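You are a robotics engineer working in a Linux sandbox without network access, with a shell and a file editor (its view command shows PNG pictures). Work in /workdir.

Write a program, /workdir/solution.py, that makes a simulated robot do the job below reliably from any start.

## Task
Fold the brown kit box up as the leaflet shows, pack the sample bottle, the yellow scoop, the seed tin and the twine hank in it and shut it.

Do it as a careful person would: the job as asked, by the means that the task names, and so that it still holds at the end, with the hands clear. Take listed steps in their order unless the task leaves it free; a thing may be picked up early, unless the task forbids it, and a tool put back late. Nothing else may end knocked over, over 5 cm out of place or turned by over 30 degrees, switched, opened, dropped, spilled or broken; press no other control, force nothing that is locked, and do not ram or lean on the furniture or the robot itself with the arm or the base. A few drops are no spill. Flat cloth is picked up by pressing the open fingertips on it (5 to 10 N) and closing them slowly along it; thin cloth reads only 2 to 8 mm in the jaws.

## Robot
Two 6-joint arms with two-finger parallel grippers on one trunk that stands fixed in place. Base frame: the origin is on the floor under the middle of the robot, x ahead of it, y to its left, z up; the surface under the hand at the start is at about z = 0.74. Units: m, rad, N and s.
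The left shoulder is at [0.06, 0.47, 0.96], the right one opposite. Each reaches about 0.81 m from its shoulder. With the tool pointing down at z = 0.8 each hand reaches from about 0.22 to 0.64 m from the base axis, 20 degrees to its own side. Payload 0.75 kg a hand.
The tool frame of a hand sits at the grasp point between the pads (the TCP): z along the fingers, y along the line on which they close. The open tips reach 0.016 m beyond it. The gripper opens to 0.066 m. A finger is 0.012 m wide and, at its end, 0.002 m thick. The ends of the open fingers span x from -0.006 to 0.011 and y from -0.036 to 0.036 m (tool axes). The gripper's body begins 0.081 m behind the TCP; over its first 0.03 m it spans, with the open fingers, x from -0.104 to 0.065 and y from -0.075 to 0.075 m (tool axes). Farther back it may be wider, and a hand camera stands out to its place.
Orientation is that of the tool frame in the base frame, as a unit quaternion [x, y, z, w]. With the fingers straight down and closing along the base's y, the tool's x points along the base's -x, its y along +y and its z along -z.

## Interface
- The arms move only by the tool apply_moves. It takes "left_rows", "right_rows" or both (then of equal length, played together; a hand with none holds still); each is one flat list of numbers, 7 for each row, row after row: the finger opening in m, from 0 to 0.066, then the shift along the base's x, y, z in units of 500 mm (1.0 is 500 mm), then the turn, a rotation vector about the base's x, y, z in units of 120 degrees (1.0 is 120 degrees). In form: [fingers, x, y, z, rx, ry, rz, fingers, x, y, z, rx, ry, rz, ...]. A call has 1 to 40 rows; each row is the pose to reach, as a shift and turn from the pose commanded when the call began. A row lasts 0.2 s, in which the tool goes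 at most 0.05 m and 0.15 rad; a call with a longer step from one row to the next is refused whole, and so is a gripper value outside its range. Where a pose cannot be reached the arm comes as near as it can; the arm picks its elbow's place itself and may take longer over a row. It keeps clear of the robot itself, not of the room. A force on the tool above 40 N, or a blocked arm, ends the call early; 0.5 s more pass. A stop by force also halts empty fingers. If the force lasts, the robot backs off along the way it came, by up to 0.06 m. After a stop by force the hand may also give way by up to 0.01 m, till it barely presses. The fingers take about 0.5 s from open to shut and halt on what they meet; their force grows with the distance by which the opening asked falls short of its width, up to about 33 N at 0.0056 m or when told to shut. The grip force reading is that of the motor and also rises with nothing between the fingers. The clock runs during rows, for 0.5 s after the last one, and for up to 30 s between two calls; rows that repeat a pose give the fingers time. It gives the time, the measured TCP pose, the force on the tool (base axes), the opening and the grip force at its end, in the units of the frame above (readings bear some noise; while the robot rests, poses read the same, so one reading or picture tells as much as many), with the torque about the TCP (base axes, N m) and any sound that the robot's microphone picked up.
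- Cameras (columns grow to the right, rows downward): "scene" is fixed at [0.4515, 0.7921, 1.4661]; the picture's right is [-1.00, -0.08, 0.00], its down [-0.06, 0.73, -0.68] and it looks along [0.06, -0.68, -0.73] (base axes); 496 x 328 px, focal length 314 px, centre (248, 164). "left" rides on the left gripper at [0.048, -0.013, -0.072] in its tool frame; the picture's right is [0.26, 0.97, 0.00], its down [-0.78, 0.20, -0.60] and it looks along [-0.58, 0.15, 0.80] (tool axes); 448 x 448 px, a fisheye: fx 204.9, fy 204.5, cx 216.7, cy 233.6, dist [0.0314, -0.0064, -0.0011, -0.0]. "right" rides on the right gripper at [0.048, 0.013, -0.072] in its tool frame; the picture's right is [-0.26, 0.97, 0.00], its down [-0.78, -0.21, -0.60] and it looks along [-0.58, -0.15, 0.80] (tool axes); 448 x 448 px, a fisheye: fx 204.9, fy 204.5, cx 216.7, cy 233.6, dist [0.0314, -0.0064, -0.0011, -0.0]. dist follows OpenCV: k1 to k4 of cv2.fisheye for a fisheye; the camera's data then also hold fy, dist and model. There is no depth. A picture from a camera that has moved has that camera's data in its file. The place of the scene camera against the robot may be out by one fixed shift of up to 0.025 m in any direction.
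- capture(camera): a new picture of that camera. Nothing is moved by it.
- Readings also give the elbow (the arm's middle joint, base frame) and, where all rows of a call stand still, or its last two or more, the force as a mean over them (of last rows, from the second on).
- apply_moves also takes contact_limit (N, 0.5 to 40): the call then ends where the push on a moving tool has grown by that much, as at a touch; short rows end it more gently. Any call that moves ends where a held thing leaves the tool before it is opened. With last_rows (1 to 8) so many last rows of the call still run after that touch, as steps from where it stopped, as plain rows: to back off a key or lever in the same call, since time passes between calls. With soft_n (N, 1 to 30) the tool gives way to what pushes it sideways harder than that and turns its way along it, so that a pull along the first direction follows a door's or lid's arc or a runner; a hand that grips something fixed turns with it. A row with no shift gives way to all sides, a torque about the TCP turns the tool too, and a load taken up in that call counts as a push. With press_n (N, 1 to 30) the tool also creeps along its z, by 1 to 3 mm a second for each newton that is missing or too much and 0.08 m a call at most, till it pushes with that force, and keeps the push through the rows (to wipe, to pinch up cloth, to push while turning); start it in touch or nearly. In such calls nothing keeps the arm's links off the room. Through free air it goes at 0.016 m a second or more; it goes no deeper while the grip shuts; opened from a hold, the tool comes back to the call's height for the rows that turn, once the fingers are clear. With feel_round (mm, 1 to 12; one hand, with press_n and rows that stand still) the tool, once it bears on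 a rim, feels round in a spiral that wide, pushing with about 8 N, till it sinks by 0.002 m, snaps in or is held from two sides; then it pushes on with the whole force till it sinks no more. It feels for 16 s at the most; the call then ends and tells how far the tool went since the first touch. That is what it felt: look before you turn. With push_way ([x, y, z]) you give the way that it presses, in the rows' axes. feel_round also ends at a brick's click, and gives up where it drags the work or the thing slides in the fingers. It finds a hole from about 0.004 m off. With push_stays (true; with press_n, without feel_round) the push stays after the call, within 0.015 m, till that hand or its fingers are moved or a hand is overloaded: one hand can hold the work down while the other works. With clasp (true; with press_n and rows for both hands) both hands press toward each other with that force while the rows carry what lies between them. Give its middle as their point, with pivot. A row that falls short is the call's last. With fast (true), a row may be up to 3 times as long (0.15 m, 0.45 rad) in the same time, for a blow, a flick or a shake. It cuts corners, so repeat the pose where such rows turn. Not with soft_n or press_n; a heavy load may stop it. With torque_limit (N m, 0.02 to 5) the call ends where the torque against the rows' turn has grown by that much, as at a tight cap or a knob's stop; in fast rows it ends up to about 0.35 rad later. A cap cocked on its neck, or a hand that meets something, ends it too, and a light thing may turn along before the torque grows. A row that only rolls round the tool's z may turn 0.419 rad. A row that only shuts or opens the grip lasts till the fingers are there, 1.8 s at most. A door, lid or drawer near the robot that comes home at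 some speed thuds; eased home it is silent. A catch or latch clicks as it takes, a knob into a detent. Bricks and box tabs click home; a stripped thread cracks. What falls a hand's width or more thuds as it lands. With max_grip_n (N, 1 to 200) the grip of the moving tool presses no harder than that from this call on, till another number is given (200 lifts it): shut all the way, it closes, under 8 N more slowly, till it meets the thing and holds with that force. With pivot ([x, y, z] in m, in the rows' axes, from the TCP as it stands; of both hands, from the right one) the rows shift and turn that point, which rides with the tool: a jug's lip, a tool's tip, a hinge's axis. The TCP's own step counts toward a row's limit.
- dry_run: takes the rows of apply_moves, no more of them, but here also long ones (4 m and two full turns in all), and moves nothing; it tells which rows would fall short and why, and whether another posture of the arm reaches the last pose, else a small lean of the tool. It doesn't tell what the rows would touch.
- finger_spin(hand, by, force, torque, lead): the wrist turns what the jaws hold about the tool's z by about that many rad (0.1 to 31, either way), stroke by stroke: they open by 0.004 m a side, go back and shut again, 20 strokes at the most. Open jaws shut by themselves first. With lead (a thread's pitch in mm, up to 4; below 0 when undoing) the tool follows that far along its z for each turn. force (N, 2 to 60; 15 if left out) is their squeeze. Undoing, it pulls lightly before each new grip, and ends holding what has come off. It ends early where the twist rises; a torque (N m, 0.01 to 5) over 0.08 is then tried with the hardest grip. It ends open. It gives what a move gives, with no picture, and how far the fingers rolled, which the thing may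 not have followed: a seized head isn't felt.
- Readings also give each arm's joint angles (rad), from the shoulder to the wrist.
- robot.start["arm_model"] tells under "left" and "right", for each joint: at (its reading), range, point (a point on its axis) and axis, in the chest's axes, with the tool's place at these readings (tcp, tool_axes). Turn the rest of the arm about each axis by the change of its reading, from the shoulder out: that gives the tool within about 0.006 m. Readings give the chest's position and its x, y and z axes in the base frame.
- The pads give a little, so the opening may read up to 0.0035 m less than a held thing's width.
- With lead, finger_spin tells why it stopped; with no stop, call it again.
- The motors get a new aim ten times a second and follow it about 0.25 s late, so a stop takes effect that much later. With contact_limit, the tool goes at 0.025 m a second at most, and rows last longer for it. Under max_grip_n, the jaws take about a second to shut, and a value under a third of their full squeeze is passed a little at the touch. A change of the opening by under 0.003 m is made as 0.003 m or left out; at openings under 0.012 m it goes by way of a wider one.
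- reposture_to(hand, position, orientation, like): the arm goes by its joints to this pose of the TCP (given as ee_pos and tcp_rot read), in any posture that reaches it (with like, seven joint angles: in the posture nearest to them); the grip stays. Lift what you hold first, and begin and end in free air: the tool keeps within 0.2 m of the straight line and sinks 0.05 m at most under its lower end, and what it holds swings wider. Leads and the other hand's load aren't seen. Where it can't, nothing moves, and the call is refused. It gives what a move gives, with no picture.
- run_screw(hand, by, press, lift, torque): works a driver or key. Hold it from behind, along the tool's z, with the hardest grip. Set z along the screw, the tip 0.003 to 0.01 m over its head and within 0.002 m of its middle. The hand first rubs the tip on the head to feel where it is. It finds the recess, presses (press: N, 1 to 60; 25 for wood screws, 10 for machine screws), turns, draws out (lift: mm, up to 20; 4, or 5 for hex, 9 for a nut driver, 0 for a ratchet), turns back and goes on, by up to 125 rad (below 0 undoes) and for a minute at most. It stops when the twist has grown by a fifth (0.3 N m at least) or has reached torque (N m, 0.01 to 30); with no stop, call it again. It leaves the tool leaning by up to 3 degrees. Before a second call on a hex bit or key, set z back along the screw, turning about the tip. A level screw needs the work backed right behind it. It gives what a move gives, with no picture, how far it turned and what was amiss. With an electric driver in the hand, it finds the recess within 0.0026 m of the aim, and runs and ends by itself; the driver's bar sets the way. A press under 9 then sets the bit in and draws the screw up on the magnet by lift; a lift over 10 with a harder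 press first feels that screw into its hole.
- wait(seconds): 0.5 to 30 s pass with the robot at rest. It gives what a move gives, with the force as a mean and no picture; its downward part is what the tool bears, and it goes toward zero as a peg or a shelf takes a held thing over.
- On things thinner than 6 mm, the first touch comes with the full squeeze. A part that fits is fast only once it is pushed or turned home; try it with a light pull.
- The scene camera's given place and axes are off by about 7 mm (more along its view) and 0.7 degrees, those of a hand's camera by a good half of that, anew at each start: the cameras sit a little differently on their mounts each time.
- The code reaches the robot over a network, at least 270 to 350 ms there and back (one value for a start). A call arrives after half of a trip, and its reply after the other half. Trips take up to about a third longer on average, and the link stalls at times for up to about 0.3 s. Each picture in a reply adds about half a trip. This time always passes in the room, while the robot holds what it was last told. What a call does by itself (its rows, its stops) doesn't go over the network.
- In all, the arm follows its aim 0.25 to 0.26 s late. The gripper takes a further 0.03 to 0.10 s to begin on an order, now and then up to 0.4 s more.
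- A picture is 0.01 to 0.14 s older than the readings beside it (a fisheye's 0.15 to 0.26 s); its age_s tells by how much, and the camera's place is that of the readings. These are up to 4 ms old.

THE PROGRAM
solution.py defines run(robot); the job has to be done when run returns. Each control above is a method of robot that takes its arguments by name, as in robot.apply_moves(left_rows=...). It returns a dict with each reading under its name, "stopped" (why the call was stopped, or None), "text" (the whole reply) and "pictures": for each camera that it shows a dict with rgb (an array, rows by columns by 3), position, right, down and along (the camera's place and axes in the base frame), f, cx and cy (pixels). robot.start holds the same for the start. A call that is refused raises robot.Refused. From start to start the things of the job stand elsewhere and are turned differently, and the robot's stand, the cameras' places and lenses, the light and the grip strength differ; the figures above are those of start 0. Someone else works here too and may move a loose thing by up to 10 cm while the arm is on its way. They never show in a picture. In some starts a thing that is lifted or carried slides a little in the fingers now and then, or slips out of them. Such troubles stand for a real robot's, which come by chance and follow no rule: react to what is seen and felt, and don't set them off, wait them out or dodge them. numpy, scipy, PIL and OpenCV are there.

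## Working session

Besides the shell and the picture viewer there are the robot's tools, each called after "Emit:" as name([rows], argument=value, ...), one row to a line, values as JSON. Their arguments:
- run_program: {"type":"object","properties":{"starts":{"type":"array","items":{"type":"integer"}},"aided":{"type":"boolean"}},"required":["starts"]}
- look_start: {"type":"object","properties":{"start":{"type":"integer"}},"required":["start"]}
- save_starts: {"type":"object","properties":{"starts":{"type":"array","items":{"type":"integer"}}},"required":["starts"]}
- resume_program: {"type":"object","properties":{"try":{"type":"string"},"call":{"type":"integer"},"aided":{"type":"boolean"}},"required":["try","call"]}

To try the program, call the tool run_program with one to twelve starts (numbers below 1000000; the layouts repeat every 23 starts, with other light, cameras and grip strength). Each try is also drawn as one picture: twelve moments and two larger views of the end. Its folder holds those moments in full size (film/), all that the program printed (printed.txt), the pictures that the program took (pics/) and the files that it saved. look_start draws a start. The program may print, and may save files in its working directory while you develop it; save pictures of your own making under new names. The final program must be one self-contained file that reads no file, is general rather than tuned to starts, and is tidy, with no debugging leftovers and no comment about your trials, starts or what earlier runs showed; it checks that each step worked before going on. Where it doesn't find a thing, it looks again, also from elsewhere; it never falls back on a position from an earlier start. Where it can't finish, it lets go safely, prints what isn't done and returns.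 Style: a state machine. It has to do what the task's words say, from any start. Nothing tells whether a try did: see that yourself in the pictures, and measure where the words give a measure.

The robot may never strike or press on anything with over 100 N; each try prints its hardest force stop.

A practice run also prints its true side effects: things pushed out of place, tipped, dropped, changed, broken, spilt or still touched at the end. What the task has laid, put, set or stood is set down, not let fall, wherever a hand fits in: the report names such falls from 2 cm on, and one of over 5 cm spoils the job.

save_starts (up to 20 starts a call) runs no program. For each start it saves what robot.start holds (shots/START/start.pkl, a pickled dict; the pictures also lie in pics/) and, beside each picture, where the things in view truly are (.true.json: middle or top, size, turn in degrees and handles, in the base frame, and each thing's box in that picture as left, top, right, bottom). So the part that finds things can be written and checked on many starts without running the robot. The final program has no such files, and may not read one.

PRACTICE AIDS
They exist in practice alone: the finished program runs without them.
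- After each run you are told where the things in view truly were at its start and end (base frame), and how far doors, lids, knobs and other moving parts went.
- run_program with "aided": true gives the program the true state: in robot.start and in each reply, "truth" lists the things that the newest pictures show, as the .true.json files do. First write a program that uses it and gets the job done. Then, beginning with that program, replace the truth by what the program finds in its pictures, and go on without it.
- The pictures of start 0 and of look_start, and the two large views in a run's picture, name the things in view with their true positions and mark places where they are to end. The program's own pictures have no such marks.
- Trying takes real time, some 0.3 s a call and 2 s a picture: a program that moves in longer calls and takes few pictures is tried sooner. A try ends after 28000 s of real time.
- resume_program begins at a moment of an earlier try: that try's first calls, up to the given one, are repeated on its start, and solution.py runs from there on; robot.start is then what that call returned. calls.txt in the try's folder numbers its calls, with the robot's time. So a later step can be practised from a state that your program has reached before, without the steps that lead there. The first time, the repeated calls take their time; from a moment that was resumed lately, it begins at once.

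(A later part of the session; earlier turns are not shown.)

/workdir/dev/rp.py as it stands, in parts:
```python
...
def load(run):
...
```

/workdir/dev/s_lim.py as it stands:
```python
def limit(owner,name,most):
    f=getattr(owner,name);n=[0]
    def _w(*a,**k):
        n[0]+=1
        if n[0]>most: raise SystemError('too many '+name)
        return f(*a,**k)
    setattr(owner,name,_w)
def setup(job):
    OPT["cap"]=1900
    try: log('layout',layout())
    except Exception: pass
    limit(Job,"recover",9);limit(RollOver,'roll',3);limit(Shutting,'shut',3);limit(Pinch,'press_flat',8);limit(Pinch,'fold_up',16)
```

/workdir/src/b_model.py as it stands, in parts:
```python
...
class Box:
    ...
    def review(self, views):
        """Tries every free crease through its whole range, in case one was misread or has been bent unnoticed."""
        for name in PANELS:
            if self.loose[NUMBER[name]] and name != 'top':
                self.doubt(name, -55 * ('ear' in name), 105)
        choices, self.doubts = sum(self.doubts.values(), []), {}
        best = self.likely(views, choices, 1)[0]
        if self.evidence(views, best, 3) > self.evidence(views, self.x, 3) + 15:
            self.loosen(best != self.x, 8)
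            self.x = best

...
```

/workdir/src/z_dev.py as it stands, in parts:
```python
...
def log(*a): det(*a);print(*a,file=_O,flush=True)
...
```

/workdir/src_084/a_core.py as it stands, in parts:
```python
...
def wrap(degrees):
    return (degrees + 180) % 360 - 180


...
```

Emit:
resume_program(try="084_start60", call=214, aided=true)

```text
start 60: the program ran to its end; ended at 1266 s after 366 calls; force stops 1, the hardest at 45 N; side effects: none; picture: runs/085_start60/film.png
truly, at the start (base frame, m): brown kit box middle [0.325, 0.322, 0.741], turned -42.0 degrees; sample bottle middle [0.356, -0.016, 0.759], turned -4.0 degrees; brown kit box inside top [0.326, 0.324, 0.743], turned -42.0 degrees; yellow scoop middle [0.463, -0.023, 0.759], turned -4.0 degrees; seed tin middle [0.342, -0.1, 0.759], turned -4.0 degrees; twine hank middle [0.451, -0.108, 0.759], turned -4.0 degrees; goods board middle [0.399, -0.064, 0.748], turned -4.0 degrees; brown kit box front wall middle [0.266, 0.257, 0.741], turned to -0.0 degrees (shut 90.0, open 0.0); brown kit box wall top middle [0.249, 0.238, 0.741], turned to -0.0 degrees (shut 90.0, open 0.0); brown kit box right side middle [0.416, 0.24, 0.741], turned to 0.0 degrees (shut 90.0, open 0.0); brown kit box right front ear middle [0.356, 0.173, 0.741], turned to -0.0 degrees (shut 90.0, open 0.0); brown kit box inner wall middle [0.233, 0.22, 0.741], turned to -0.0 degrees (shut 90.0, open 0.0); brown kit box back wall middle [0.384, 0.388, 0.741], turned to -0.0 degrees (shut 90.0, open 0.0); brown kit box right back ear middle [0.475, 0.305, 0.741], turned to 0.0 degrees (shut 90.0, open 0.0); brown kit box left side middle [0.234, 0.405, 0.741], turned to 0.0 degrees (shut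 90.0, open 0.0); brown kit box left front ear middle [0.173, 0.338, 0.741], turned to -0.0 degrees (shut 90.0, open 0.0)
truly, at the end (base frame, m): brown kit box middle [0.367, 0.175, 0.742], turned -20.0 degrees; brown kit box inside top [0.368, 0.177, 0.743], turned -20.0 degrees; brown kit box left back ear middle [0.317, 0.262, 0.763], turned to 89.3 degrees (shut 90.0, open 0.0); brown kit box back wall middle [0.391, 0.239, 0.763], turned to 87.2 degrees (shut 90.0, open 0.0); brown kit box left lid wing middle [0.278, 0.214, 0.766], turned to 87.5 degrees (shut 90.0, open 0.0); brown kit box lid middle [0.37, 0.182, 0.782], turned to 94.9 degrees (shut 90.0, open 0.0); brown kit box left side middle [0.272, 0.211, 0.763], turned to 89.8 degrees (shut 90.0, open 0.0); brown kit box wall top middle [0.345, 0.116, 0.784], turned to 95.0 degrees (shut 90.0, open 0.0); brown kit box left front ear middle [0.276, 0.142, 0.763], turned to 89.5 degrees (shut 90.0, open 0.0); brown kit box lid flap middle [0.348, 0.124, 0.763], turned to 84.6 degrees (shut 90.0, open 0.0); brown kit box inner wall middle [0.347, 0.119, 0.763], turned to 84.1 degrees (shut 90.0, open 0.0); brown kit box front wall middle [0.344, 0.113, 0.763], turned to 89.3 degrees (shut 90.0, open 0.0); brown kit box right lid wing middle [0.461, 0.146, 0.766], turned to 87.6 degrees (shut 90.0, open 0.0); brown kit box right side middle [0.462, 0.14, 0.763], turned to 90.6 degrees (shut 90.0, open 0.0); goods board middle [0.399, -0.064, 0.748], turned -4.0 degrees; red tray middle [0.614, -0.39, 0.752], turned -90.0 degrees
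truly, parts that move: brown kit box front wall turns from 90 (shut) to 0 (open) degrees: -0 at the start, -1.5 to 90.6 on the way, 89.3 at the end; brown kit box wall top turns from 90 (shut) to 0 (open) degrees: -0 at the start, -0 to 137.2 on the way, 95 at the end; brown kit box right side turns from 90 (shut) to 0 (open) degrees: 0 at the start, 0 to 158.9 on the way, 90.6 at the end; brown kit box right front ear turns from 90 (shut) to 0 (open) degrees: -0 at the start, -72.7 to 157.7 on the way, 89.6 at the end; brown kit box inner wall turns from 90 (shut) to 0 (open) degrees: -0 at the start, -1 to 106 on the way, 84.1 at the end; brown kit box back wall turns from 90 (shut) to 0 (open) degrees: -0 at the start, -1.6 to 90.6 on the way, 87.2 at the end; brown kit box right back ear turns from 90 (shut) to 0 (open) degrees: 0 at the start, -73.3 to 155.7 on the way, 89.4 at the end; brown kit box left side turns from 90 (shut) to 0 (open) degrees: 0 at the start, 0 to 154.9 on the way, 89.8 at the end
```

```bash
cd /workdir; cut -c1-160 runs/085_start60/out.txt
```

```text
layout 14
fold_up front psi73 r423 c4 t457+73 T=4(+76) TROUBLE the panel has not come up
RECOVER the panel has not come up
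REVIEW T 80>42 I 25>0 gain 17
survey  c48 t532+2 rbe=-36 lbe=-35 
curl inner c51 t534+26 T=74(-21) 
fold_up front psi75 r416 c60 t561+37 F=44 
  ! heard: click, click
roll  c77 t598+26 F=89 rfe=90 ls=90 lfe=90(-4) T=83 I=96 
turn_ear right back ear c90 t624+24 rbe=86 
turn_ear left back ear c97 t648+23 lbe=86 
carry  c107 t679+14 
fold_up right wing psi87 r490 c112 t693+50 rw=88 
carry  c136 t743+13 
fold_up left wing psi88 r481 c141 t756+68 lw=88 
carry  c175 t824+14 
fold_up flap psi79 r418 c186 t851+44 flap=43 T=95(-10) I=84(+10) 
raise_back  c208 t895+21 
put sample bottle l(0,0,0) c226 t962+14 B=38 ttle:37,32,13,-1 coop:148,-197,19,13  tin:55,-306,19,13 hank:162,-282,19,13
put yellow scoop l(-10,0,0) c247 t1009+14 ttle:36,32,13,-1 coop:34,-20,13,0  tin:55,-306,19,13 hank:162,-282,19,13
put twine hank r(0,180,0) c264 t1042+14 
put twine hank l(0,0,0) c278 t1076+16 ttle:37,33,13,-1 coop:35,-20,13,0  tin:69,-307,19,15 hank:-50,32,12,1
put seed tin r(0,0,0) c295 t1110+14 
put seed tin l(0,180,0) c309 t1144+16 ttle:38,32,12,-1 coop:35,-20,13,0  tin:-47,-16,12,0 hank:-50,35,12,0
push_over  c328 t1180+19 L=61 lbe=89(-6) 
land  c335 t1199+4 B=36(+55) L=61 flap=46 
back_up  c337 t1203+11 B=90 L=61 flap=46 rbe=90(-5) 
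tuck  c342 t1214+23 B=86 L=87 flap=97(+5) 
press  c355 t1237+16 B=86 L=95 flap=85(+7) 
end t1266 F=89 B=86 L=95 flap=85 rs=91 rfe=90 rw=88 ls=90 lfe=90 lw=88 T=95 I=84 rbe=89 lbe=89 ttle:38,35,13,-1 coop:36,-18,13,0  tin:-48,-13,12,-1 hank:-50,39,
```

```bash
cd /workdir/dev; time python one.py all '083_*' all; python - <<'E'
import pickle,numpy as np
from rp import *
R=pickle.load(open('/tmp/one_all.pkl','rb'));n=0
for run in sorted({k[0] for k in R}):
    L=pickle.load(open(f'/workdir/runs/{run}/log.pkl','rb'))
    for (r,i),o in R.items():
        if r!=run: continue
        d=o['x']-L[i]['x']
        if o['lost'] or np.hypot(*d[:2])>5 or abs(wrap(d[5]))>3: print(run,i,o['tag'],o['lost'],d[[0,1,5]])
E
```

```text
1029 279.8538166930004
083_start82 107 put True [0. 0. 0.]
real	2m28.486s
user	4m50.560s
sys	0m2.186s
```

```bash
cd /workdir; sed -i 's/self.evidence(views, self.x, 3) + 15:/self.evidence(views, self.x, 3) + 12:/' src/b_model.py; bash mk.sh dev/lay.py dev/s_lim.py; timeout 500 python dev/smoke.py 4 2>&1 | tail -2; cp -r src src_086
```

```text
end t396 ttle:147,-307,19,46 coop:221,-230,19,46  tin:202,-372,19,46 hank:278,-293,19,46
```

Emit:
run_program(starts=[90,91,92,93,94,95,96,97,98,99,100,101], aided=true)

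```text
start 90: the program ran to its end; ended at 1146 s after 514 calls; force stops 0; side effects: none; picture: runs/086_start90/film.png
truly, at the start (base frame, m): brown kit box middle [0.356, 0.349, 0.741], turned -171.0 degrees; sample bottle middle [0.475, -0.239, 0.759], turned 162.0 degrees; brown kit box inside top [0.357, 0.347, 0.743], turned -171.0 degrees; yellow scoop middle [0.373, -0.207, 0.759], turned 162.0 degrees; seed tin middle [0.508, -0.161, 0.759], turned 162.0 degrees; twine hank middle [0.404, -0.128, 0.759], turned 162.0 degrees; goods board middle [0.444, -0.182, 0.748], turned 162.0 degrees; brown kit box back wall middle [0.37, 0.261, 0.741], turned to -0.0 degrees (shut 90.0, open 0.0); brown kit box lid middle [0.383, 0.179, 0.741], turned to -0.0 degrees (shut 90.0, open 0.0); brown kit box right back ear middle [0.248, 0.243, 0.741], turned to 0.0 degrees (shut 90.0, open 0.0); brown kit box right lid wing middle [0.271, 0.159, 0.741], turned to 0.0 degrees (shut 90.0, open 0.0); brown kit box lid flap middle [0.395, 0.102, 0.741], turned to 0.0 degrees (shut 90.0, open 0.0); brown kit box right side middle [0.235, 0.33, 0.741], turned to 0.0 degrees (shut 90.0, open 0.0); brown kit box left back ear middle [0.491, 0.281, 0.741], turned to 0.0 degrees (shut 90.0, open 0.0); brown kit box left lid wing middle [0.495, 0.194, 0.741], turned to 0.0 degrees (shut 90.0, open 0.0); brown kit box left side middle [0.478, 0.367, 0.741], turned to 0.0 degrees (shut 90.0, open 0.0)
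truly, at the end (base frame, m): brown kit box inside top [0.369, 0.177, 0.743], turned -17.0 degrees; brown kit box left back ear middle [0.313, 0.259, 0.763], turned to 89.3 degrees (shut 90.0, open 0.0); brown kit box back wall middle [0.388, 0.24, 0.763], turned to 87.1 degrees (shut 90.0, open 0.0); brown kit box lid middle [0.37, 0.182, 0.783], turned to 94.3 degrees (shut 90.0, open 0.0); brown kit box left lid wing middle [0.276, 0.21, 0.767], turned to 87.5 degrees (shut 90.0, open 0.0); brown kit box left side middle [0.271, 0.206, 0.763], turned to 89.5 degrees (shut 90.0, open 0.0); brown kit box wall top middle [0.349, 0.115, 0.784], turned to 93.3 degrees (shut 90.0, open 0.0); brown kit box left front ear middle [0.278, 0.138, 0.763], turned to 89.5 degrees (shut 90.0, open 0.0); brown kit box lid flap middle [0.351, 0.123, 0.764], turned to 85.2 degrees (shut 90.0, open 0.0); brown kit box inner wall middle [0.35, 0.119, 0.763], turned to 85.8 degrees (shut 90.0, open 0.0); goods board middle [0.443, -0.184, 0.748], turned 162.0 degrees; brown kit box front wall middle [0.348, 0.112, 0.763], turned to 89.3 degrees (shut 90.0, open 0.0); brown kit box right side middle [0.465, 0.145, 0.763], turned to 90.4 degrees (shut 90.0, open 0.0); red tray middle [0.614, -0.39, 0.752], turned -90.0 degrees; hand sprayer middle [0.604, -0.581, 0.819], turned -90.0 degrees
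truly, parts that move: brown kit box back wall turns from 90 (shut) to 0 (open) degrees: -0 at the start, -2.4 to 90.6 on the way, 87.1 at the end; brown kit box lid turns from 90 (shut) to 0 (open) degrees: -0 at the start, -0.7 to 94.3 on the way, 94.3 at the end; brown kit box right back ear turns from 90 (shut) to 0 (open) degrees: 0 at the start, -38.9 to 155.6 on the way, 90 at the end; brown kit box right lid wing turns from 90 (shut) to 0 (open) degrees: 0 at the start, 0 to 167.7 on the way, 88.4 at the end; brown kit box lid flap turns from 90 (shut) to 0 (open) degrees: 0 at the start, 0 to 110.6 on the way, 85.2 at the end; brown kit box right side turns from 90 (shut) to 0 (open) degrees: 0 at the start, 0 to 152.7 on the way, 90.4 at the end; brown kit box left back ear turns from 90 (shut) to 0 (open) degrees: 0 at the start, -78.9 to 159.8 on the way, 89.3 at the end; brown kit box left lid wing turns from 90 (shut) to 0 (open) degrees: 0 at the start, 0 to 161.1 on the way, 87.5 at the end

start 91: the program ran to its end; ended at 1047 s after 482 calls; force stops 0; side effects: none; picture: runs/086_start91/film.png
truly, at the start (base frame, m): brown kit box middle [0.426, 0.195, 0.741], turned -47.0 degrees; sample bottle middle [0.441, -0.114, 0.759], turned -62.0 degrees; brown kit box inside top [0.427, 0.196, 0.743], turned -47.0 degrees; yellow scoop middle [0.492, -0.207, 0.759], turned -62.0 degrees; seed tin middle [0.362, -0.146, 0.759], turned -62.0 degrees; twine hank middle [0.414, -0.243, 0.759], turned -62.0 degrees; goods board middle [0.424, -0.176, 0.748], turned -62.0 degrees; brown kit box wall top middle [0.344, 0.118, 0.741], turned to -0.0 degrees (shut 90.0, open 0.0); brown kit box inner wall middle [0.326,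 0.101, 0.741], turned to -0.0 degrees (shut 90.0, open 0.0); brown kit box front wall middle [0.362, 0.135, 0.741], turned to -0.0 degrees (shut 90.0, open 0.0); red tray middle [0.614, -0.44, 0.752], turned -90.0 degrees; brown kit box left front ear middle [0.276, 0.223, 0.741], turned to -0.0 degrees (shut 90.0, open 0.0); brown kit box right front ear middle [0.444, 0.044, 0.741], turned to -0.0 degrees (shut 90.0, open 0.0); brown kit box left side middle [0.342, 0.285, 0.741], turned to 0.0 degrees (shut 90.0, open 0.0); brown kit box right side middle [0.51, 0.105, 0.741], turned to 0.0 degrees (shut 90.0, open 0.0); brown kit box back wall middle [0.491, 0.256, 0.741], turned to -0.0 degrees (shut 90.0, open 0.0)
truly, at the end (base frame, m): brown kit box middle [0.365, 0.172, 0.741], turned -18.0 degrees; brown kit box inside top [0.366, 0.173, 0.743], turned -18.0 degrees; brown kit box left back ear middle [0.312, 0.256, 0.763], turned to 89.3 degrees (shut 90.0, open 0.0); brown kit box back wall middle [0.386, 0.236, 0.763], turned to 87.1 degrees (shut 90.0, open 0.0); brown kit box lid middle [0.367, 0.178, 0.783], turned to 94.3 degrees (shut 90.0, open 0.0); brown kit box left lid wing middle [0.274, 0.207, 0.767], turned to 88.1 degrees (shut 90.0, open 0.0); brown kit box left side middle [0.269, 0.203, 0.763], turned to 89.5 degrees (shut 90.0, open 0.0); brown kit box wall top middle [0.346, 0.111, 0.785], turned to 81.4 degrees (shut 90.0, open 0.0); brown kit box left front ear middle [0.275, 0.135, 0.763], turned to 89.5 degrees (shut 90.0, open 0.0); goods board middle [0.423, -0.176, 0.748], turned -62.0 degrees; brown kit box lid flap middle [0.348, 0.119, 0.764], turned to 85.3 degrees (shut 90.0, open 0.0); brown kit box inner wall middle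 [0.347, 0.115, 0.764], turned to 97.5 degrees (shut 90.0, open 0.0); brown kit box front wall middle [0.345, 0.108, 0.763], turned to 89.4 degrees (shut 90.0, open 0.0); brown kit box right side middle [0.462, 0.14, 0.763], turned to 89.4 degrees (shut 90.0, open 0.0); red tray middle [0.614, -0.44, 0.752], turned -90.0 degrees; dosing cup middle [0.604, -0.63, 0.925], turned -90.0 degrees
truly, parts that move: brown kit box wall top turns from 90 (shut) to 0 (open) degrees: -0 at the start, -0 to 100.4 on the way, 81.4 at the end; brown kit box inner wall turns from 90 (shut) to 0 (open) degrees: -0 at the start, -0.1 to 109.5 on the way, 97.5 at the end; brown kit box front wall turns from 90 (shut) to 0 (open) degrees: -0 at the start, -0 to 91 on the way, 89.4 at the end; brown kit box left front ear turns from 90 (shut) to 0 (open) degrees: -0 at the start, -72 to 157.7 on the way, 89.5 at the end; brown kit box right front ear turns from 90 (shut) to 0 (open) degrees: -0 at the start, -78.9 to 159.3 on the way, 89.5 at the end; brown kit box left side turns from 90 (shut) to 0 (open) degrees: 0 at the start, 0 to 159 on the way, 89.5 at the end; brown kit box right side turns from 90 (shut) to 0 (open) degrees: 0 at the start, 0 to 161 on the way, 89.4 at the end; brown kit box back wall turns from 90 (shut) to 0 (open) degrees: -0 at the start, -0.9 to 90.5 on the way, 87.1 at the end

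start 92: the program ran to its end; ended at 1142 s after 520 calls; force stops 2, the hardest at 54 N; side effects: none; picture: runs/086_start92/film.png
truly, at the start (base frame, m): brown kit box middle [0.47, 0.252, 0.741], turned -11.0 degrees; sample bottle middle [0.573, -0.021, 0.759], turned -90.0 degrees; brown kit box inside top [0.47, 0.254, 0.743], turned -11.0 degrees; yellow scoop middle [0.574, -0.128, 0.759], turned -90.0 degrees; seed tin middle [0.488, -0.013, 0.759], turned -90.0 degrees; twine hank middle [0.489, -0.123, 0.759], turned -90.0 degrees; brown kit box left side middle [0.349, 0.275, 0.741], turned to 0.0 degrees (shut 90.0, open 0.0); brown kit box left back ear middle [0.366, 0.361, 0.741], turned to 0.0 degrees (shut 90.0, open 0.0); brown kit box back wall middle [0.487, 0.339, 0.741], turned to -0.0 degrees (shut 90.0, open 0.0); brown kit box left front ear middle [0.332, 0.187, 0.741], turned to -0.0 degrees (shut 90.0, open 0.0); brown kit box front wall middle [0.453, 0.165, 0.741], turned to -0.0 degrees (shut 90.0, open 0.0); brown kit box wall top middle [0.449, 0.141, 0.741], turned to -0.0 degrees (shut 90.0, open 0.0); brown kit box left lid wing middle [0.392, 0.444, 0.741], turned to 0.0 degrees (shut 90.0, open 0.0); brown kit box lid middle [0.502, 0.42, 0.741], turned to -0.0 degrees (shut 90.0, open 0.0); brown kit box inner wall middle [0.444, 0.117, 0.741], turned to -0.0 degrees (shut 90.0, open 0.0); brown kit box right side middle [0.591, 0.229, 0.741], turned to 0.0 degrees (shut 90.0, open 0.0)
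truly, at the end (base frame, m): brown kit box inside top [0.373, 0.177, 0.743], turned -20.0 degrees; brown kit box left back ear middle [0.321, 0.262, 0.763], turned to 89.3 degrees (shut 90.0, open 0.0); brown kit box back wall middle [0.396, 0.24, 0.763], turned to 87.0 degrees (shut 90.0, open 0.0); brown kit box left lid wing middle [0.282, 0.213, 0.768], turned to 87.5 degrees (shut 90.0, open 0.0); brown kit box lid middle [0.375, 0.183, 0.784], turned to 93.5 degrees (shut 90.0, open 0.0); brown kit box left side middle [0.277, 0.21, 0.763], turned to 89.8 degrees (shut 90.0, open 0.0); brown kit box wall top middle [0.351, 0.116, 0.785], turned to 82.1 degrees (shut 90.0, open 0.0); brown kit box left front ear middle [0.281, 0.141, 0.763], turned to 89.5 degrees (shut 90.0, open 0.0); brown kit box lid flap middle [0.354, 0.124, 0.766], turned to 86.0 degrees (shut 90.0, open 0.0); brown kit box inner wall middle [0.352, 0.12, 0.764], turned to 96.8 degrees (shut 90.0, open 0.0); brown kit box front wall middle [0.35, 0.113, 0.763], turned to 89.4 degrees (shut 90.0, open 0.0); brown kit box right lid wing middle [0.466, 0.147, 0.768], turned to 88.4 degrees (shut 90.0, open 0.0); brown kit box right side middle [0.468, 0.141, 0.763], turned to 90.4 degrees (shut 90.0, open 0.0); goods board middle [0.528, -0.068, 0.748], turned -90.0 degrees; red tray middle [0.714, -0.39, 0.752], turned -90.0 degrees
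truly, parts that move: brown kit box left side turns from 90 (shut) to 0 (open) degrees: 0 at the start, 0 to 161.1 on the way, 89.8 at the end; brown kit box left back ear turns from 90 (shut) to 0 (open) degrees: 0 at the start, -78.7 to 159.2 on the way, 89.3 at the end; brown kit box back wall turns from 90 (shut) to 0 (open) degrees: -0 at the start, -1.6 to 90.6 on the way, 87 at the end; brown kit box left front ear turns from 90 (shut) to 0 (open) degrees: -0 at the start, -78.7 to 156.3 on the way, 89.5 at the end; brown kit box front wall turns from 90 (shut) to 0 (open) degrees: -0 at the start, -0.1 to 90.4 on the way, 89.4 at the end; brown kit box wall top turns from 90 (shut) to 0 (open) degrees: -0 at the start, -0 to 104.3 on the way, 82.1 at the end; brown kit box left lid wing turns from 90 (shut) to 0 (open) degrees: 0 at the start, 0 to 164.2 on the way, 87.5 at the end; brown kit box lid turns from 90 (shut) to 0 (open) degrees: -0 at the start, -0.7 to 93.5 on the way, 93.5 at the end

start 93: the program ran to its end; ended at 1100 s after 483 calls; force stops 1, the hardest at 49 N; side effects: none; picture: runs/086_start93/film.png
truly, at the start (base frame, m): brown kit box middle [0.434, 0.327, 0.741], turned 26.0 degrees; sample bottle middle [0.506, -0.09, 0.759], turned -125.0 degrees; brown kit box inside top [0.434, 0.329, 0.743], turned 26.0 degrees; yellow scoop middle [0.445, -0.178, 0.759], turned -125.0 degrees; seed tin middle [0.441, -0.035, 0.759], turned -125.0 degrees; twine hank middle [0.378, -0.126, 0.759], turned -125.0 degrees; goods board middle [0.442, -0.103, 0.748], turned -125.0 degrees; brown kit box back wall middle [0.396, 0.406, 0.741], turned to -0.0 degrees (shut 90.0, open 0.0); brown kit box front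 wall middle [0.473, 0.248, 0.741], turned to -0.0 degrees (shut 90.0, open 0.0); brown kit box left side middle [0.324, 0.273, 0.741], turned to 0.0 degrees (shut 90.0, open 0.0); brown kit box wall top middle [0.484, 0.225, 0.741], turned to -0.0 degrees (shut 90.0, open 0.0); brown kit box left back ear middle [0.285, 0.352, 0.741], turned to 0.0 degrees (shut 90.0, open 0.0); brown kit box right side middle [0.545, 0.381, 0.741], turned to 0.0 degrees (shut 90.0, open 0.0); brown kit box left front ear middle [0.364, 0.192, 0.741], turned to -0.0 degrees (shut 90.0, open 0.0); brown kit box inner wall middle [0.495, 0.203, 0.741], turned to -0.0 degrees (shut 90.0, open 0.0); brown kit box right back ear middle [0.506, 0.46, 0.741], turned to 0.0 degrees (shut 90.0, open 0.0)
truly, at the end (base frame, m): brown kit box middle [0.369, 0.166, 0.741], turned -17.0 degrees; brown kit box inside top [0.37, 0.167, 0.743], turned -17.0 degrees; brown kit box left back ear middle [0.315, 0.249, 0.763], turned to 89.3 degrees (shut 90.0, open 0.0); brown kit box back wall middle [0.389, 0.23, 0.763], turned to 87.2 degrees (shut 90.0, open 0.0); brown kit box left lid wing middle [0.277, 0.2, 0.766], turned to 87.5 degrees (shut 90.0, open 0.0); brown kit box lid middle [0.371, 0.172, 0.782], turned to 94.7 degrees (shut 90.0, open 0.0); brown kit box left side middle [0.272, 0.196, 0.763], turned to 89.9 degrees (shut 90.0, open 0.0); brown kit box wall top middle [0.35, 0.105, 0.785], turned to 88.6 degrees (shut 90.0, open 0.0); brown kit box left front ear middle [0.279, 0.128, 0.763], turned to 89.5 degrees (shut 90.0, open 0.0); brown kit box lid flap middle [0.353, 0.113, 0.763], turned to 84.8 degrees (shut 90.0, open 0.0); brown kit box inner wall middle [0.351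, 0.109, 0.764], turned to 90.5 degrees (shut 90.0, open 0.0); brown kit box front wall middle [0.349, 0.102, 0.763], turned to 89.3 degrees (shut 90.0, open 0.0); brown kit box right lid wing middle [0.463, 0.141, 0.766], turned to 90.4 degrees (shut 90.0, open 0.0); brown kit box right side middle [0.466, 0.135, 0.763], turned to 89.8 degrees (shut 90.0, open 0.0); goods board middle [0.442, -0.103, 0.748], turned -125.0 degrees; red tray middle [0.614, -0.34, 0.752], turned -90.0 degrees
truly, parts that move: brown kit box back wall turns from 90 (shut) to 0 (open) degrees: -0 at the start, -0.8 to 90.6 on the way, 87.2 at the end; brown kit box front wall turns from 90 (shut) to 0 (open) degrees: -0 at the start, -0 to 90.6 on the way, 89.3 at the end; brown kit box left side turns from 90 (shut) to 0 (open) degrees: 0 at the start, 0 to 162.5 on the way, 89.9 at the end; brown kit box wall top turns from 90 (shut) to 0 (open) degrees: -0 at the start, -0 to 133.2 on the way, 88.6 at the end; brown kit box left back ear turns from 90 (shut) to 0 (open) degrees: 0 at the start, -78.9 to 160.6 on the way, 89.3 at the end; brown kit box right side turns from 90 (shut) to 0 (open) degrees: 0 at the start, 0 to 160.4 on the way, 89.8 at the end; brown kit box left front ear turns from 90 (shut) to 0 (open) degrees: -0 at the start, -78.9 to 158.1 on the way, 89.5 at the end; brown kit box inner wall turns from 90 (shut) to 0 (open) degrees: -0 at the start, -0.1 to 107.2 on the way, 90.5 at the end

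start 94: the program ran to its end; ended at 1086 s after 488 calls; force stops 3, the hardest at 55 N; side effects: none; picture: runs/086_start94/film.png
truly, at the start (base frame, m): brown kit box middle [0.433, 0.102, 0.741], turned 13.0 degrees; sample bottle middle [0.531, -0.285, 0.759], turned -177.0 degrees; brown kit box inside top [0.433, 0.104, 0.743], turned 13.0 degrees; yellow scoop middle [0.424, -0.291, 0.759], turned -177.0 degrees; seed tin middle [0.534, -0.199, 0.759], turned -177.0 degrees; twine hank middle [0.425, -0.206, 0.759], turned -177.0 degrees; brown kit box left side middle [0.313, 0.074, 0.741], turned to 0.0 degrees (shut 90.0, open 0.0); brown kit box left back ear middle [0.294, 0.16, 0.741], turned to 0.0 degrees (shut 90.0, open 0.0); brown kit box back wall middle [0.413, 0.188, 0.741], turned to -0.0 degrees (shut 90.0, open 0.0); brown kit box left front ear middle [0.333, -0.014, 0.741], turned to -0.0 degrees (shut 90.0, open 0.0); brown kit box front wall middle [0.453, 0.016, 0.741], turned to -0.0 degrees (shut 90.0, open 0.0); brown kit box left lid wing middle [0.284, 0.246, 0.741], turned to 0.0 degrees (shut 90.0, open 0.0); brown kit box wall top middle [0.458, -0.008, 0.741], turned to -0.0 degrees (shut 90.0, open 0.0); brown kit box lid middle [0.395, 0.269, 0.741], turned to -0.0 degrees (shut 90.0, open 0.0); brown kit box inner wall middle [0.464, -0.032, 0.741], turned to -0.0 degrees (shut 90.0, open 0.0); brown kit box right side middle [0.553, 0.129, 0.741], turned to 0.0 degrees (shut 90.0, open 0.0)
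truly, at the end (base frame, m): brown kit box middle [0.375, 0.168, 0.741], turned -18.0 degrees; brown kit box inside top [0.375, 0.17, 0.743], turned -18.0 degrees; brown kit box left back ear middle [0.321, 0.252, 0.763], turned to 89.3 degrees (shut 90.0, open 0.0); brown kit box back wall middle [0.395, 0.232, 0.763], turned to 87.2 degrees (shut 90.0, open 0.0); brown kit box left lid wing middle [0.283, 0.203, 0.766], turned to 87.5 degrees (shut 90.0, open 0.0); brown kit box lid middle [0.377, 0.175, 0.782], turned to 94.8 degrees (shut 90.0, open 0.0); brown kit box left side middle [0.278, 0.199, 0.763], turned to 90.0 degrees (shut 90.0, open 0.0); brown kit box wall top middle [0.355, 0.107, 0.784], turned to 94.8 degrees (shut 90.0, open 0.0); brown kit box left front ear middle [0.284, 0.13, 0.763], turned to 89.5 degrees (shut 90.0, open 0.0); goods board middle [0.482, -0.242, 0.748], turned -177.0 degrees; brown kit box inner wall middle [0.356, 0.111, 0.763], turned to 84.3 degrees (shut 90.0, open 0.0); brown kit box front wall middle [0.354, 0.104, 0.763], turned to 89.3 degrees (shut 90.0, open 0.0); brown kit box right side middle [0.471, 0.137, 0.763], turned to 89.8 degrees (shut 90.0, open 0.0); red tray middle [0.664, -0.44, 0.752], turned -90.0 degrees
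truly, parts that move: brown kit box left side turns from 90 (shut) to 0 (open) degrees: 0 at the start, 0 to 156.4 on the way, 90 at the end; brown kit box left back ear turns from 90 (shut) to 0 (open) degrees: 0 at the start, -51.1 to 154 on the way, 89.3 at the end; brown kit box back wall turns from 90 (shut) to 0 (open) degrees: -0 at the start, -1.5 to 90.6 on the way, 87.2 at the end; brown kit box left front ear turns from 90 (shut) to 0 (open) degrees: -0 at the start, -50.6 to 160.3 on the way, 89.5 at the end; brown kit box front wall turns from 90 (shut) to 0 (open) degrees: -0 at the start, -0 to 90.6 on the way, 89.3 at the end; brown kit box left lid wing turns from 90 (shut) to 0 (open) degrees: 0 at the start, 0 to 163.5 on the way, 87.5 at the end; brown kit box wall top turns from 90 (shut) to 0 (open) degrees: -0 at the start, -0 to 126.4 on the way, 94.8 at the end; brown kit box lid turns from 90 (shut) to 0 (open) degrees: -0 at the start, -0.6 to 94.8 on the way, 94.8 at the end

start 95: the program ran to its end; ended at 1124 s after 504 calls; force stops 0; side effects: none; picture: runs/086_start95/film.png
truly, at the start (base frame, m): brown kit box middle [0.421, 0.289, 0.741], turned -76.0 degrees; sample bottle middle [0.431, -0.017, 0.759], turned 16.0 degrees; brown kit box inside top [0.423, 0.29, 0.743], turned -76.0 degrees; yellow scoop middle [0.534, 0.012, 0.759], turned 16.0 degrees; seed tin middle [0.446, -0.101, 0.759], turned 16.0 degrees; twine hank middle [0.552, -0.071, 0.759], turned 16.0 degrees; brown kit box front wall middle [0.335, 0.267, 0.741], turned to -0.0 degrees (shut 90.0, open 0.0); brown kit box wall top middle [0.311, 0.261, 0.741], turned to -0.0 degrees (shut 90.0, open 0.0); brown kit box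 inner wall middle [0.288, 0.255, 0.741], turned to -0.0 degrees (shut 90.0, open 0.0); brown kit box right front ear middle [0.364, 0.148, 0.741], turned to 0.0 degrees (shut 90.0, open 0.0); brown kit box left front ear middle [0.303, 0.386, 0.741], turned to -0.0 degrees (shut 90.0, open 0.0); brown kit box right side middle [0.452, 0.17, 0.741], turned to 0.0 degrees (shut 90.0, open 0.0); brown kit box left side middle [0.39, 0.409, 0.741], turned to 0.0 degrees (shut 90.0, open 0.0); brown kit box back wall middle [0.506, 0.311, 0.741], turned to -0.0 degrees (shut 90.0, open 0.0); brown kit box right back ear middle [0.536, 0.192, 0.741], turned to 0.0 degrees (shut 90.0, open 0.0); brown kit box left back ear middle [0.475, 0.43, 0.741], turned to 0.0 degrees (shut 90.0, open 0.0)
truly, at the end (base frame, m): brown kit box middle [0.372, 0.17, 0.741], turned -17.0 degrees; brown kit box inside top [0.372, 0.172, 0.743], turned -17.0 degrees; brown kit box left back ear middle [0.317, 0.254, 0.763], turned to 89.3 degrees (shut 90.0, open 0.0); brown kit box back wall middle [0.392, 0.235, 0.763], turned to 87.0 degrees (shut 90.0, open 0.0); brown kit box lid middle [0.374, 0.177, 0.785], turned to 92.9 degrees (shut 90.0, open 0.0); brown kit box left lid wing middle [0.28, 0.204, 0.769], turned to 87.5 degrees (shut 90.0, open 0.0); brown kit box left side middle [0.275, 0.201, 0.763], turned to 89.8 degrees (shut 90.0, open 0.0); brown kit box wall top middle [0.353, 0.11, 0.784], turned to 94.7 degrees (shut 90.0, open 0.0); brown kit box left front ear middle [0.282, 0.132, 0.763], turned to 89.5 degrees (shut 90.0, open 0.0); brown kit box lid flap middle [0.355, 0.118, 0.767], turned to 86.4 degrees (shut 90.0, open 0.0); brown kit box inner wall middle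 [0.354, 0.113, 0.763], turned to 84.3 degrees (shut 90.0, open 0.0); brown kit box front wall middle [0.352, 0.106, 0.763], turned to 89.3 degrees (shut 90.0, open 0.0); brown kit box right side middle [0.468, 0.14, 0.763], turned to 90.4 degrees (shut 90.0, open 0.0); goods board middle [0.489, -0.041, 0.748], turned 15.0 degrees; red tray middle [0.714, -0.39, 0.752], turned -90.0 degrees
truly, parts that move: brown kit box front wall turns from 90 (shut) to 0 (open) degrees: -0 at the start, -0 to 90.6 on the way, 89.3 at the end; brown kit box wall top turns from 90 (shut) to 0 (open) degrees: -0 at the start, -0 to 138 on the way, 94.7 at the end; brown kit box inner wall turns from 90 (shut) to 0 (open) degrees: -0 at the start, -0.1 to 109.9 on the way, 84.3 at the end; brown kit box right front ear turns from 90 (shut) to 0 (open) degrees: 0 at the start, -78.8 to 158.4 on the way, 89.6 at the end; brown kit box left front ear turns from 90 (shut) to 0 (open) degrees: -0 at the start, -38.3 to 160.2 on the way, 89.5 at the end; brown kit box right side turns from 90 (shut) to 0 (open) degrees: 0 at the start, 0 to 161.2 on the way, 90.4 at the end; brown kit box left side turns from 90 (shut) to 0 (open) degrees: 0 at the start, 0 to 151.9 on the way, 89.8 at the end; brown kit box back wall turns from 90 (shut) to 0 (open) degrees: -0 at the start, -2 to 90.6 on the way, 87 at the end

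start 96: the program ran to its end; ended at 1039 s after 476 calls; force stops 2, the hardest at 46 N; side effects: none; picture: runs/086_start96/film.png
truly, at the start (base frame, m): brown kit box middle [0.411, 0.322, 0.741], turned -33.0 degrees; sample bottle middle [0.368, -0.015, 0.759], turned 13.0 degrees; brown kit box inside top [0.412, 0.324, 0.743], turned -33.0 degrees; yellow scoop middle [0.472, 0.009, 0.759], turned 13.0 degrees; seed tin middle [0.379, -0.1, 0.759], turned 13.0 degrees; twine hank middle [0.486, -0.075, 0.759], turned 13.0 degrees; goods board middle [0.424, -0.048, 0.748], turned 13.0 degrees; brown kit box wall top middle [0.35, 0.227, 0.741], turned to -0.0 degrees (shut 90.0, open 0.0); brown kit box inner wall middle [0.337, 0.206, 0.741], turned to -0.0 degrees (shut 90.0, open 0.0); brown kit box front wall middle [0.364, 0.248, 0.741], turned to -0.0 degrees (shut 90.0, open 0.0); brown kit box right front ear middle [0.466, 0.18, 0.741], turned to -0.0 degrees (shut 90.0, open 0.0); brown kit box left front ear middle [0.259, 0.313, 0.741], turned to -0.0 degrees (shut 90.0, open 0.0); brown kit box right side middle [0.515, 0.256, 0.741], turned to 0.0 degrees (shut 90.0, open 0.0); brown kit box left side middle [0.308, 0.389, 0.741], turned to 0.0 degrees (shut 90.0, open 0.0); brown kit box back wall middle [0.459, 0.396, 0.741], turned to -0.0 degrees (shut 90.0, open 0.0); brown kit box right back ear middle [0.562, 0.33, 0.741], turned to 0.0 degrees (shut 90.0, open 0.0)
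truly, at the end (base frame, m): brown kit box middle [0.377, 0.179, 0.741], turned -12.0 degrees; brown kit box inside top [0.377, 0.181, 0.743], turned -12.0 degrees; brown kit box left back ear middle [0.314, 0.257, 0.763], turned to 89.3 degrees (shut 90.0, open 0.0); brown kit box back wall middle [0.391, 0.245, 0.763], turned to 87.2 degrees (shut 90.0, open 0.0); brown kit box lid middle [0.378, 0.186, 0.783], turned to 94.5 degrees (shut 90.0, open 0.0); brown kit box left lid wing middle [0.282, 0.204, 0.767], turned to 87.4 degrees (shut 90.0, open 0.0); brown kit box left side middle [0.277, 0.2, 0.763], turned to 89.4 degrees (shut 90.0, open 0.0); brown kit box wall top middle [0.364, 0.117, 0.785], turned to 83.0 degrees (shut 90.0, open 0.0); brown kit box left front ear middle [0.291, 0.132, 0.763], turned to 89.5 degrees (shut 90.0, open 0.0); brown kit box lid flap middle [0.365, 0.125, 0.764], turned to 85.0 degrees (shut 90.0, open 0.0); brown kit box inner wall middle [0.364, 0.121, 0.764], turned to 95.9 degrees (shut 90.0, open 0.0); brown kit box front wall middle [0.363, 0.114, 0.763], turned to 89.3 degrees (shut 90.0, open 0.0); brown kit box right side middle [0.476, 0.158, 0.763], turned to 90.4 degrees (shut 90.0, open 0.0); goods board middle [0.424, -0.048, 0.748], turned 13.0 degrees; red tray middle [0.614, -0.44, 0.752], turned -90.0 degrees; lock ring middle [0.604, -0.63, 0.899], turned -90.0 degrees
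truly, parts that move: brown kit box wall top turns from 90 (shut) to 0 (open) degrees: -0 at the start, -0 to 109.9 on the way, 83 at the end; brown kit box inner wall turns from 90 (shut) to 0 (open) degrees: -0 at the start, -0.1 to 108 on the way, 95.9 at the end; brown kit box front wall turns from 90 (shut) to 0 (open) degrees: -0 at the start, -0 to 90.7 on the way, 89.3 at the end; brown kit box right front ear turns from 90 (shut) to 0 (open) degrees: -0 at the start, -78.3 to 159.8 on the way, 89.6 at the end; brown kit box left front ear turns from 90 (shut) to 0 (open) degrees: -0 at the start, -78.8 to 159.2 on the way, 89.5 at the end; brown kit box right side turns from 90 (shut) to 0 (open) degrees: 0 at the start, 0 to 160.8 on the way, 90.4 at the end; brown kit box left side turns from 90 (shut) to 0 (open) degrees: 0 at the start, 0 to 160.6 on the way, 89.4 at the end; brown kit box back wall turns from 90 (shut) to 0 (open) degrees: -0 at the start, -1.5 to 90.6 on the way, 87.2 at the end

start 97: the program ran to its end; ended at 1154 s after 522 calls; force stops 1, the hardest at 47 N; side effects: none; picture: runs/086_start97/film.png
truly, at the start (base frame, m): brown kit box middle [0.387, 0.262, 0.741], turned -141.0 degrees; sample bottle middle [0.439, -0.101, 0.759], turned -7.0 degrees; brown kit box inside top [0.388, 0.261, 0.743], turned -141.0 degrees; yellow scoop middle [0.545, -0.114, 0.759], turned -7.0 degrees; seed tin middle [0.421, -0.185, 0.759], turned -7.0 degrees; twine hank middle [0.53, -0.198, 0.759], turned -7.0 degrees; goods board middle [0.48, -0.152, 0.748], turned -7.0 degrees; brown kit box right side middle [0.292, 0.184, 0.741], turned to 0.0 degrees (shut 90.0, open 0.0); brown kit box back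 wall middle [0.443, 0.194, 0.741], turned to -0.0 degrees (shut 90.0, open 0.0); brown kit box right back ear middle [0.348, 0.116, 0.741], turned to 0.0 degrees (shut 90.0, open 0.0); brown kit box front wall middle [0.331, 0.33, 0.741], turned to -0.0 degrees (shut 90.0, open 0.0); brown kit box right front ear middle [0.235, 0.254, 0.741], turned to -0.0 degrees (shut 90.0, open 0.0); brown kit box wall top middle [0.316, 0.349, 0.741], turned to -0.0 degrees (shut 90.0, open 0.0); brown kit box inner wall middle [0.3, 0.368, 0.741], turned to -0.0 degrees (shut 90.0, open 0.0); brown kit box right lid wing middle [0.41, 0.056, 0.741], turned to 0.0 degrees (shut 90.0, open 0.0); brown kit box lid middle [0.496, 0.129, 0.741], turned to -0.0 degrees (shut 90.0, open 0.0)
truly, at the end (base frame, m): brown kit box middle [0.376, 0.176, 0.741], turned -21.0 degrees; brown kit box inside top [0.376, 0.177, 0.743], turned -21.0 degrees; brown kit box left back ear middle [0.326, 0.262, 0.763], turned to 89.3 degrees (shut 90.0, open 0.0); brown kit box back wall middle [0.4, 0.239, 0.763], turned to 87.1 degrees (shut 90.0, open 0.0); brown kit box left lid wing middle [0.286, 0.214, 0.767], turned to 89.0 degrees (shut 90.0, open 0.0); brown kit box lid middle [0.378, 0.182, 0.783], turned to 94.1 degrees (shut 90.0, open 0.0); brown kit box left side middle [0.281, 0.211, 0.763], turned to 89.6 degrees (shut 90.0, open 0.0); brown kit box wall top middle [0.353, 0.116, 0.785], turned to 82.8 degrees (shut 90.0, open 0.0); brown kit box left front ear middle [0.284, 0.142, 0.763], turned to 89.5 degrees (shut 90.0, open 0.0); brown kit box lid flap middle [0.356, 0.124, 0.764], turned to 85.4 degrees (shut 90.0, open 0.0); brown kit box inner wall middle [0.355, 0.12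, 0.764], turned to 96.2 degrees (shut 90.0, open 0.0); brown kit box front wall middle [0.352, 0.113, 0.763], turned to 89.3 degrees (shut 90.0, open 0.0); brown kit box right lid wing middle [0.468, 0.146, 0.767], turned to 89.3 degrees (shut 90.0, open 0.0); brown kit box right side middle [0.471, 0.14, 0.763], turned to 90.6 degrees (shut 90.0, open 0.0); goods board middle [0.48, -0.152, 0.748], turned -7.0 degrees; red tray middle [0.614, -0.39, 0.752], turned -90.0 degrees
truly, parts that move: brown kit box right side turns from 90 (shut) to 0 (open) degrees: 0 at the start, 0 to 159.6 on the way, 90.6 at the end; brown kit box back wall turns from 90 (shut) to 0 (open) degrees: -0 at the start, -1.7 to 90.6 on the way, 87.1 at the end; brown kit box right back ear turns from 90 (shut) to 0 (open) degrees: 0 at the start, -73.7 to 158.7 on the way, 90 at the end; brown kit box front wall turns from 90 (shut) to 0 (open) degrees: -0 at the start, -0.5 to 90.6 on the way, 89.3 at the end; brown kit box right front ear turns from 90 (shut) to 0 (open) degrees: -0 at the start, -73.7 to 159.6 on the way, 89.6 at the end; brown kit box wall top turns from 90 (shut) to 0 (open) degrees: -0 at the start, -0 to 96.3 on the way, 82.8 at the end; brown kit box inner wall turns from 90 (shut) to 0 (open) degrees: -0 at the start, -0.1 to 110.4 on the way, 96.2 at the end; brown kit box right lid wing turns from 90 (shut) to 0 (open) degrees: 0 at the start, 0 to 165.4 on the way, 89.3 at the end

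start 98: the program ran to its end; ended at 1130 s after 512 calls; force stops 2, the hardest at 54 N; side effects: none; picture: runs/086_start98/film.png
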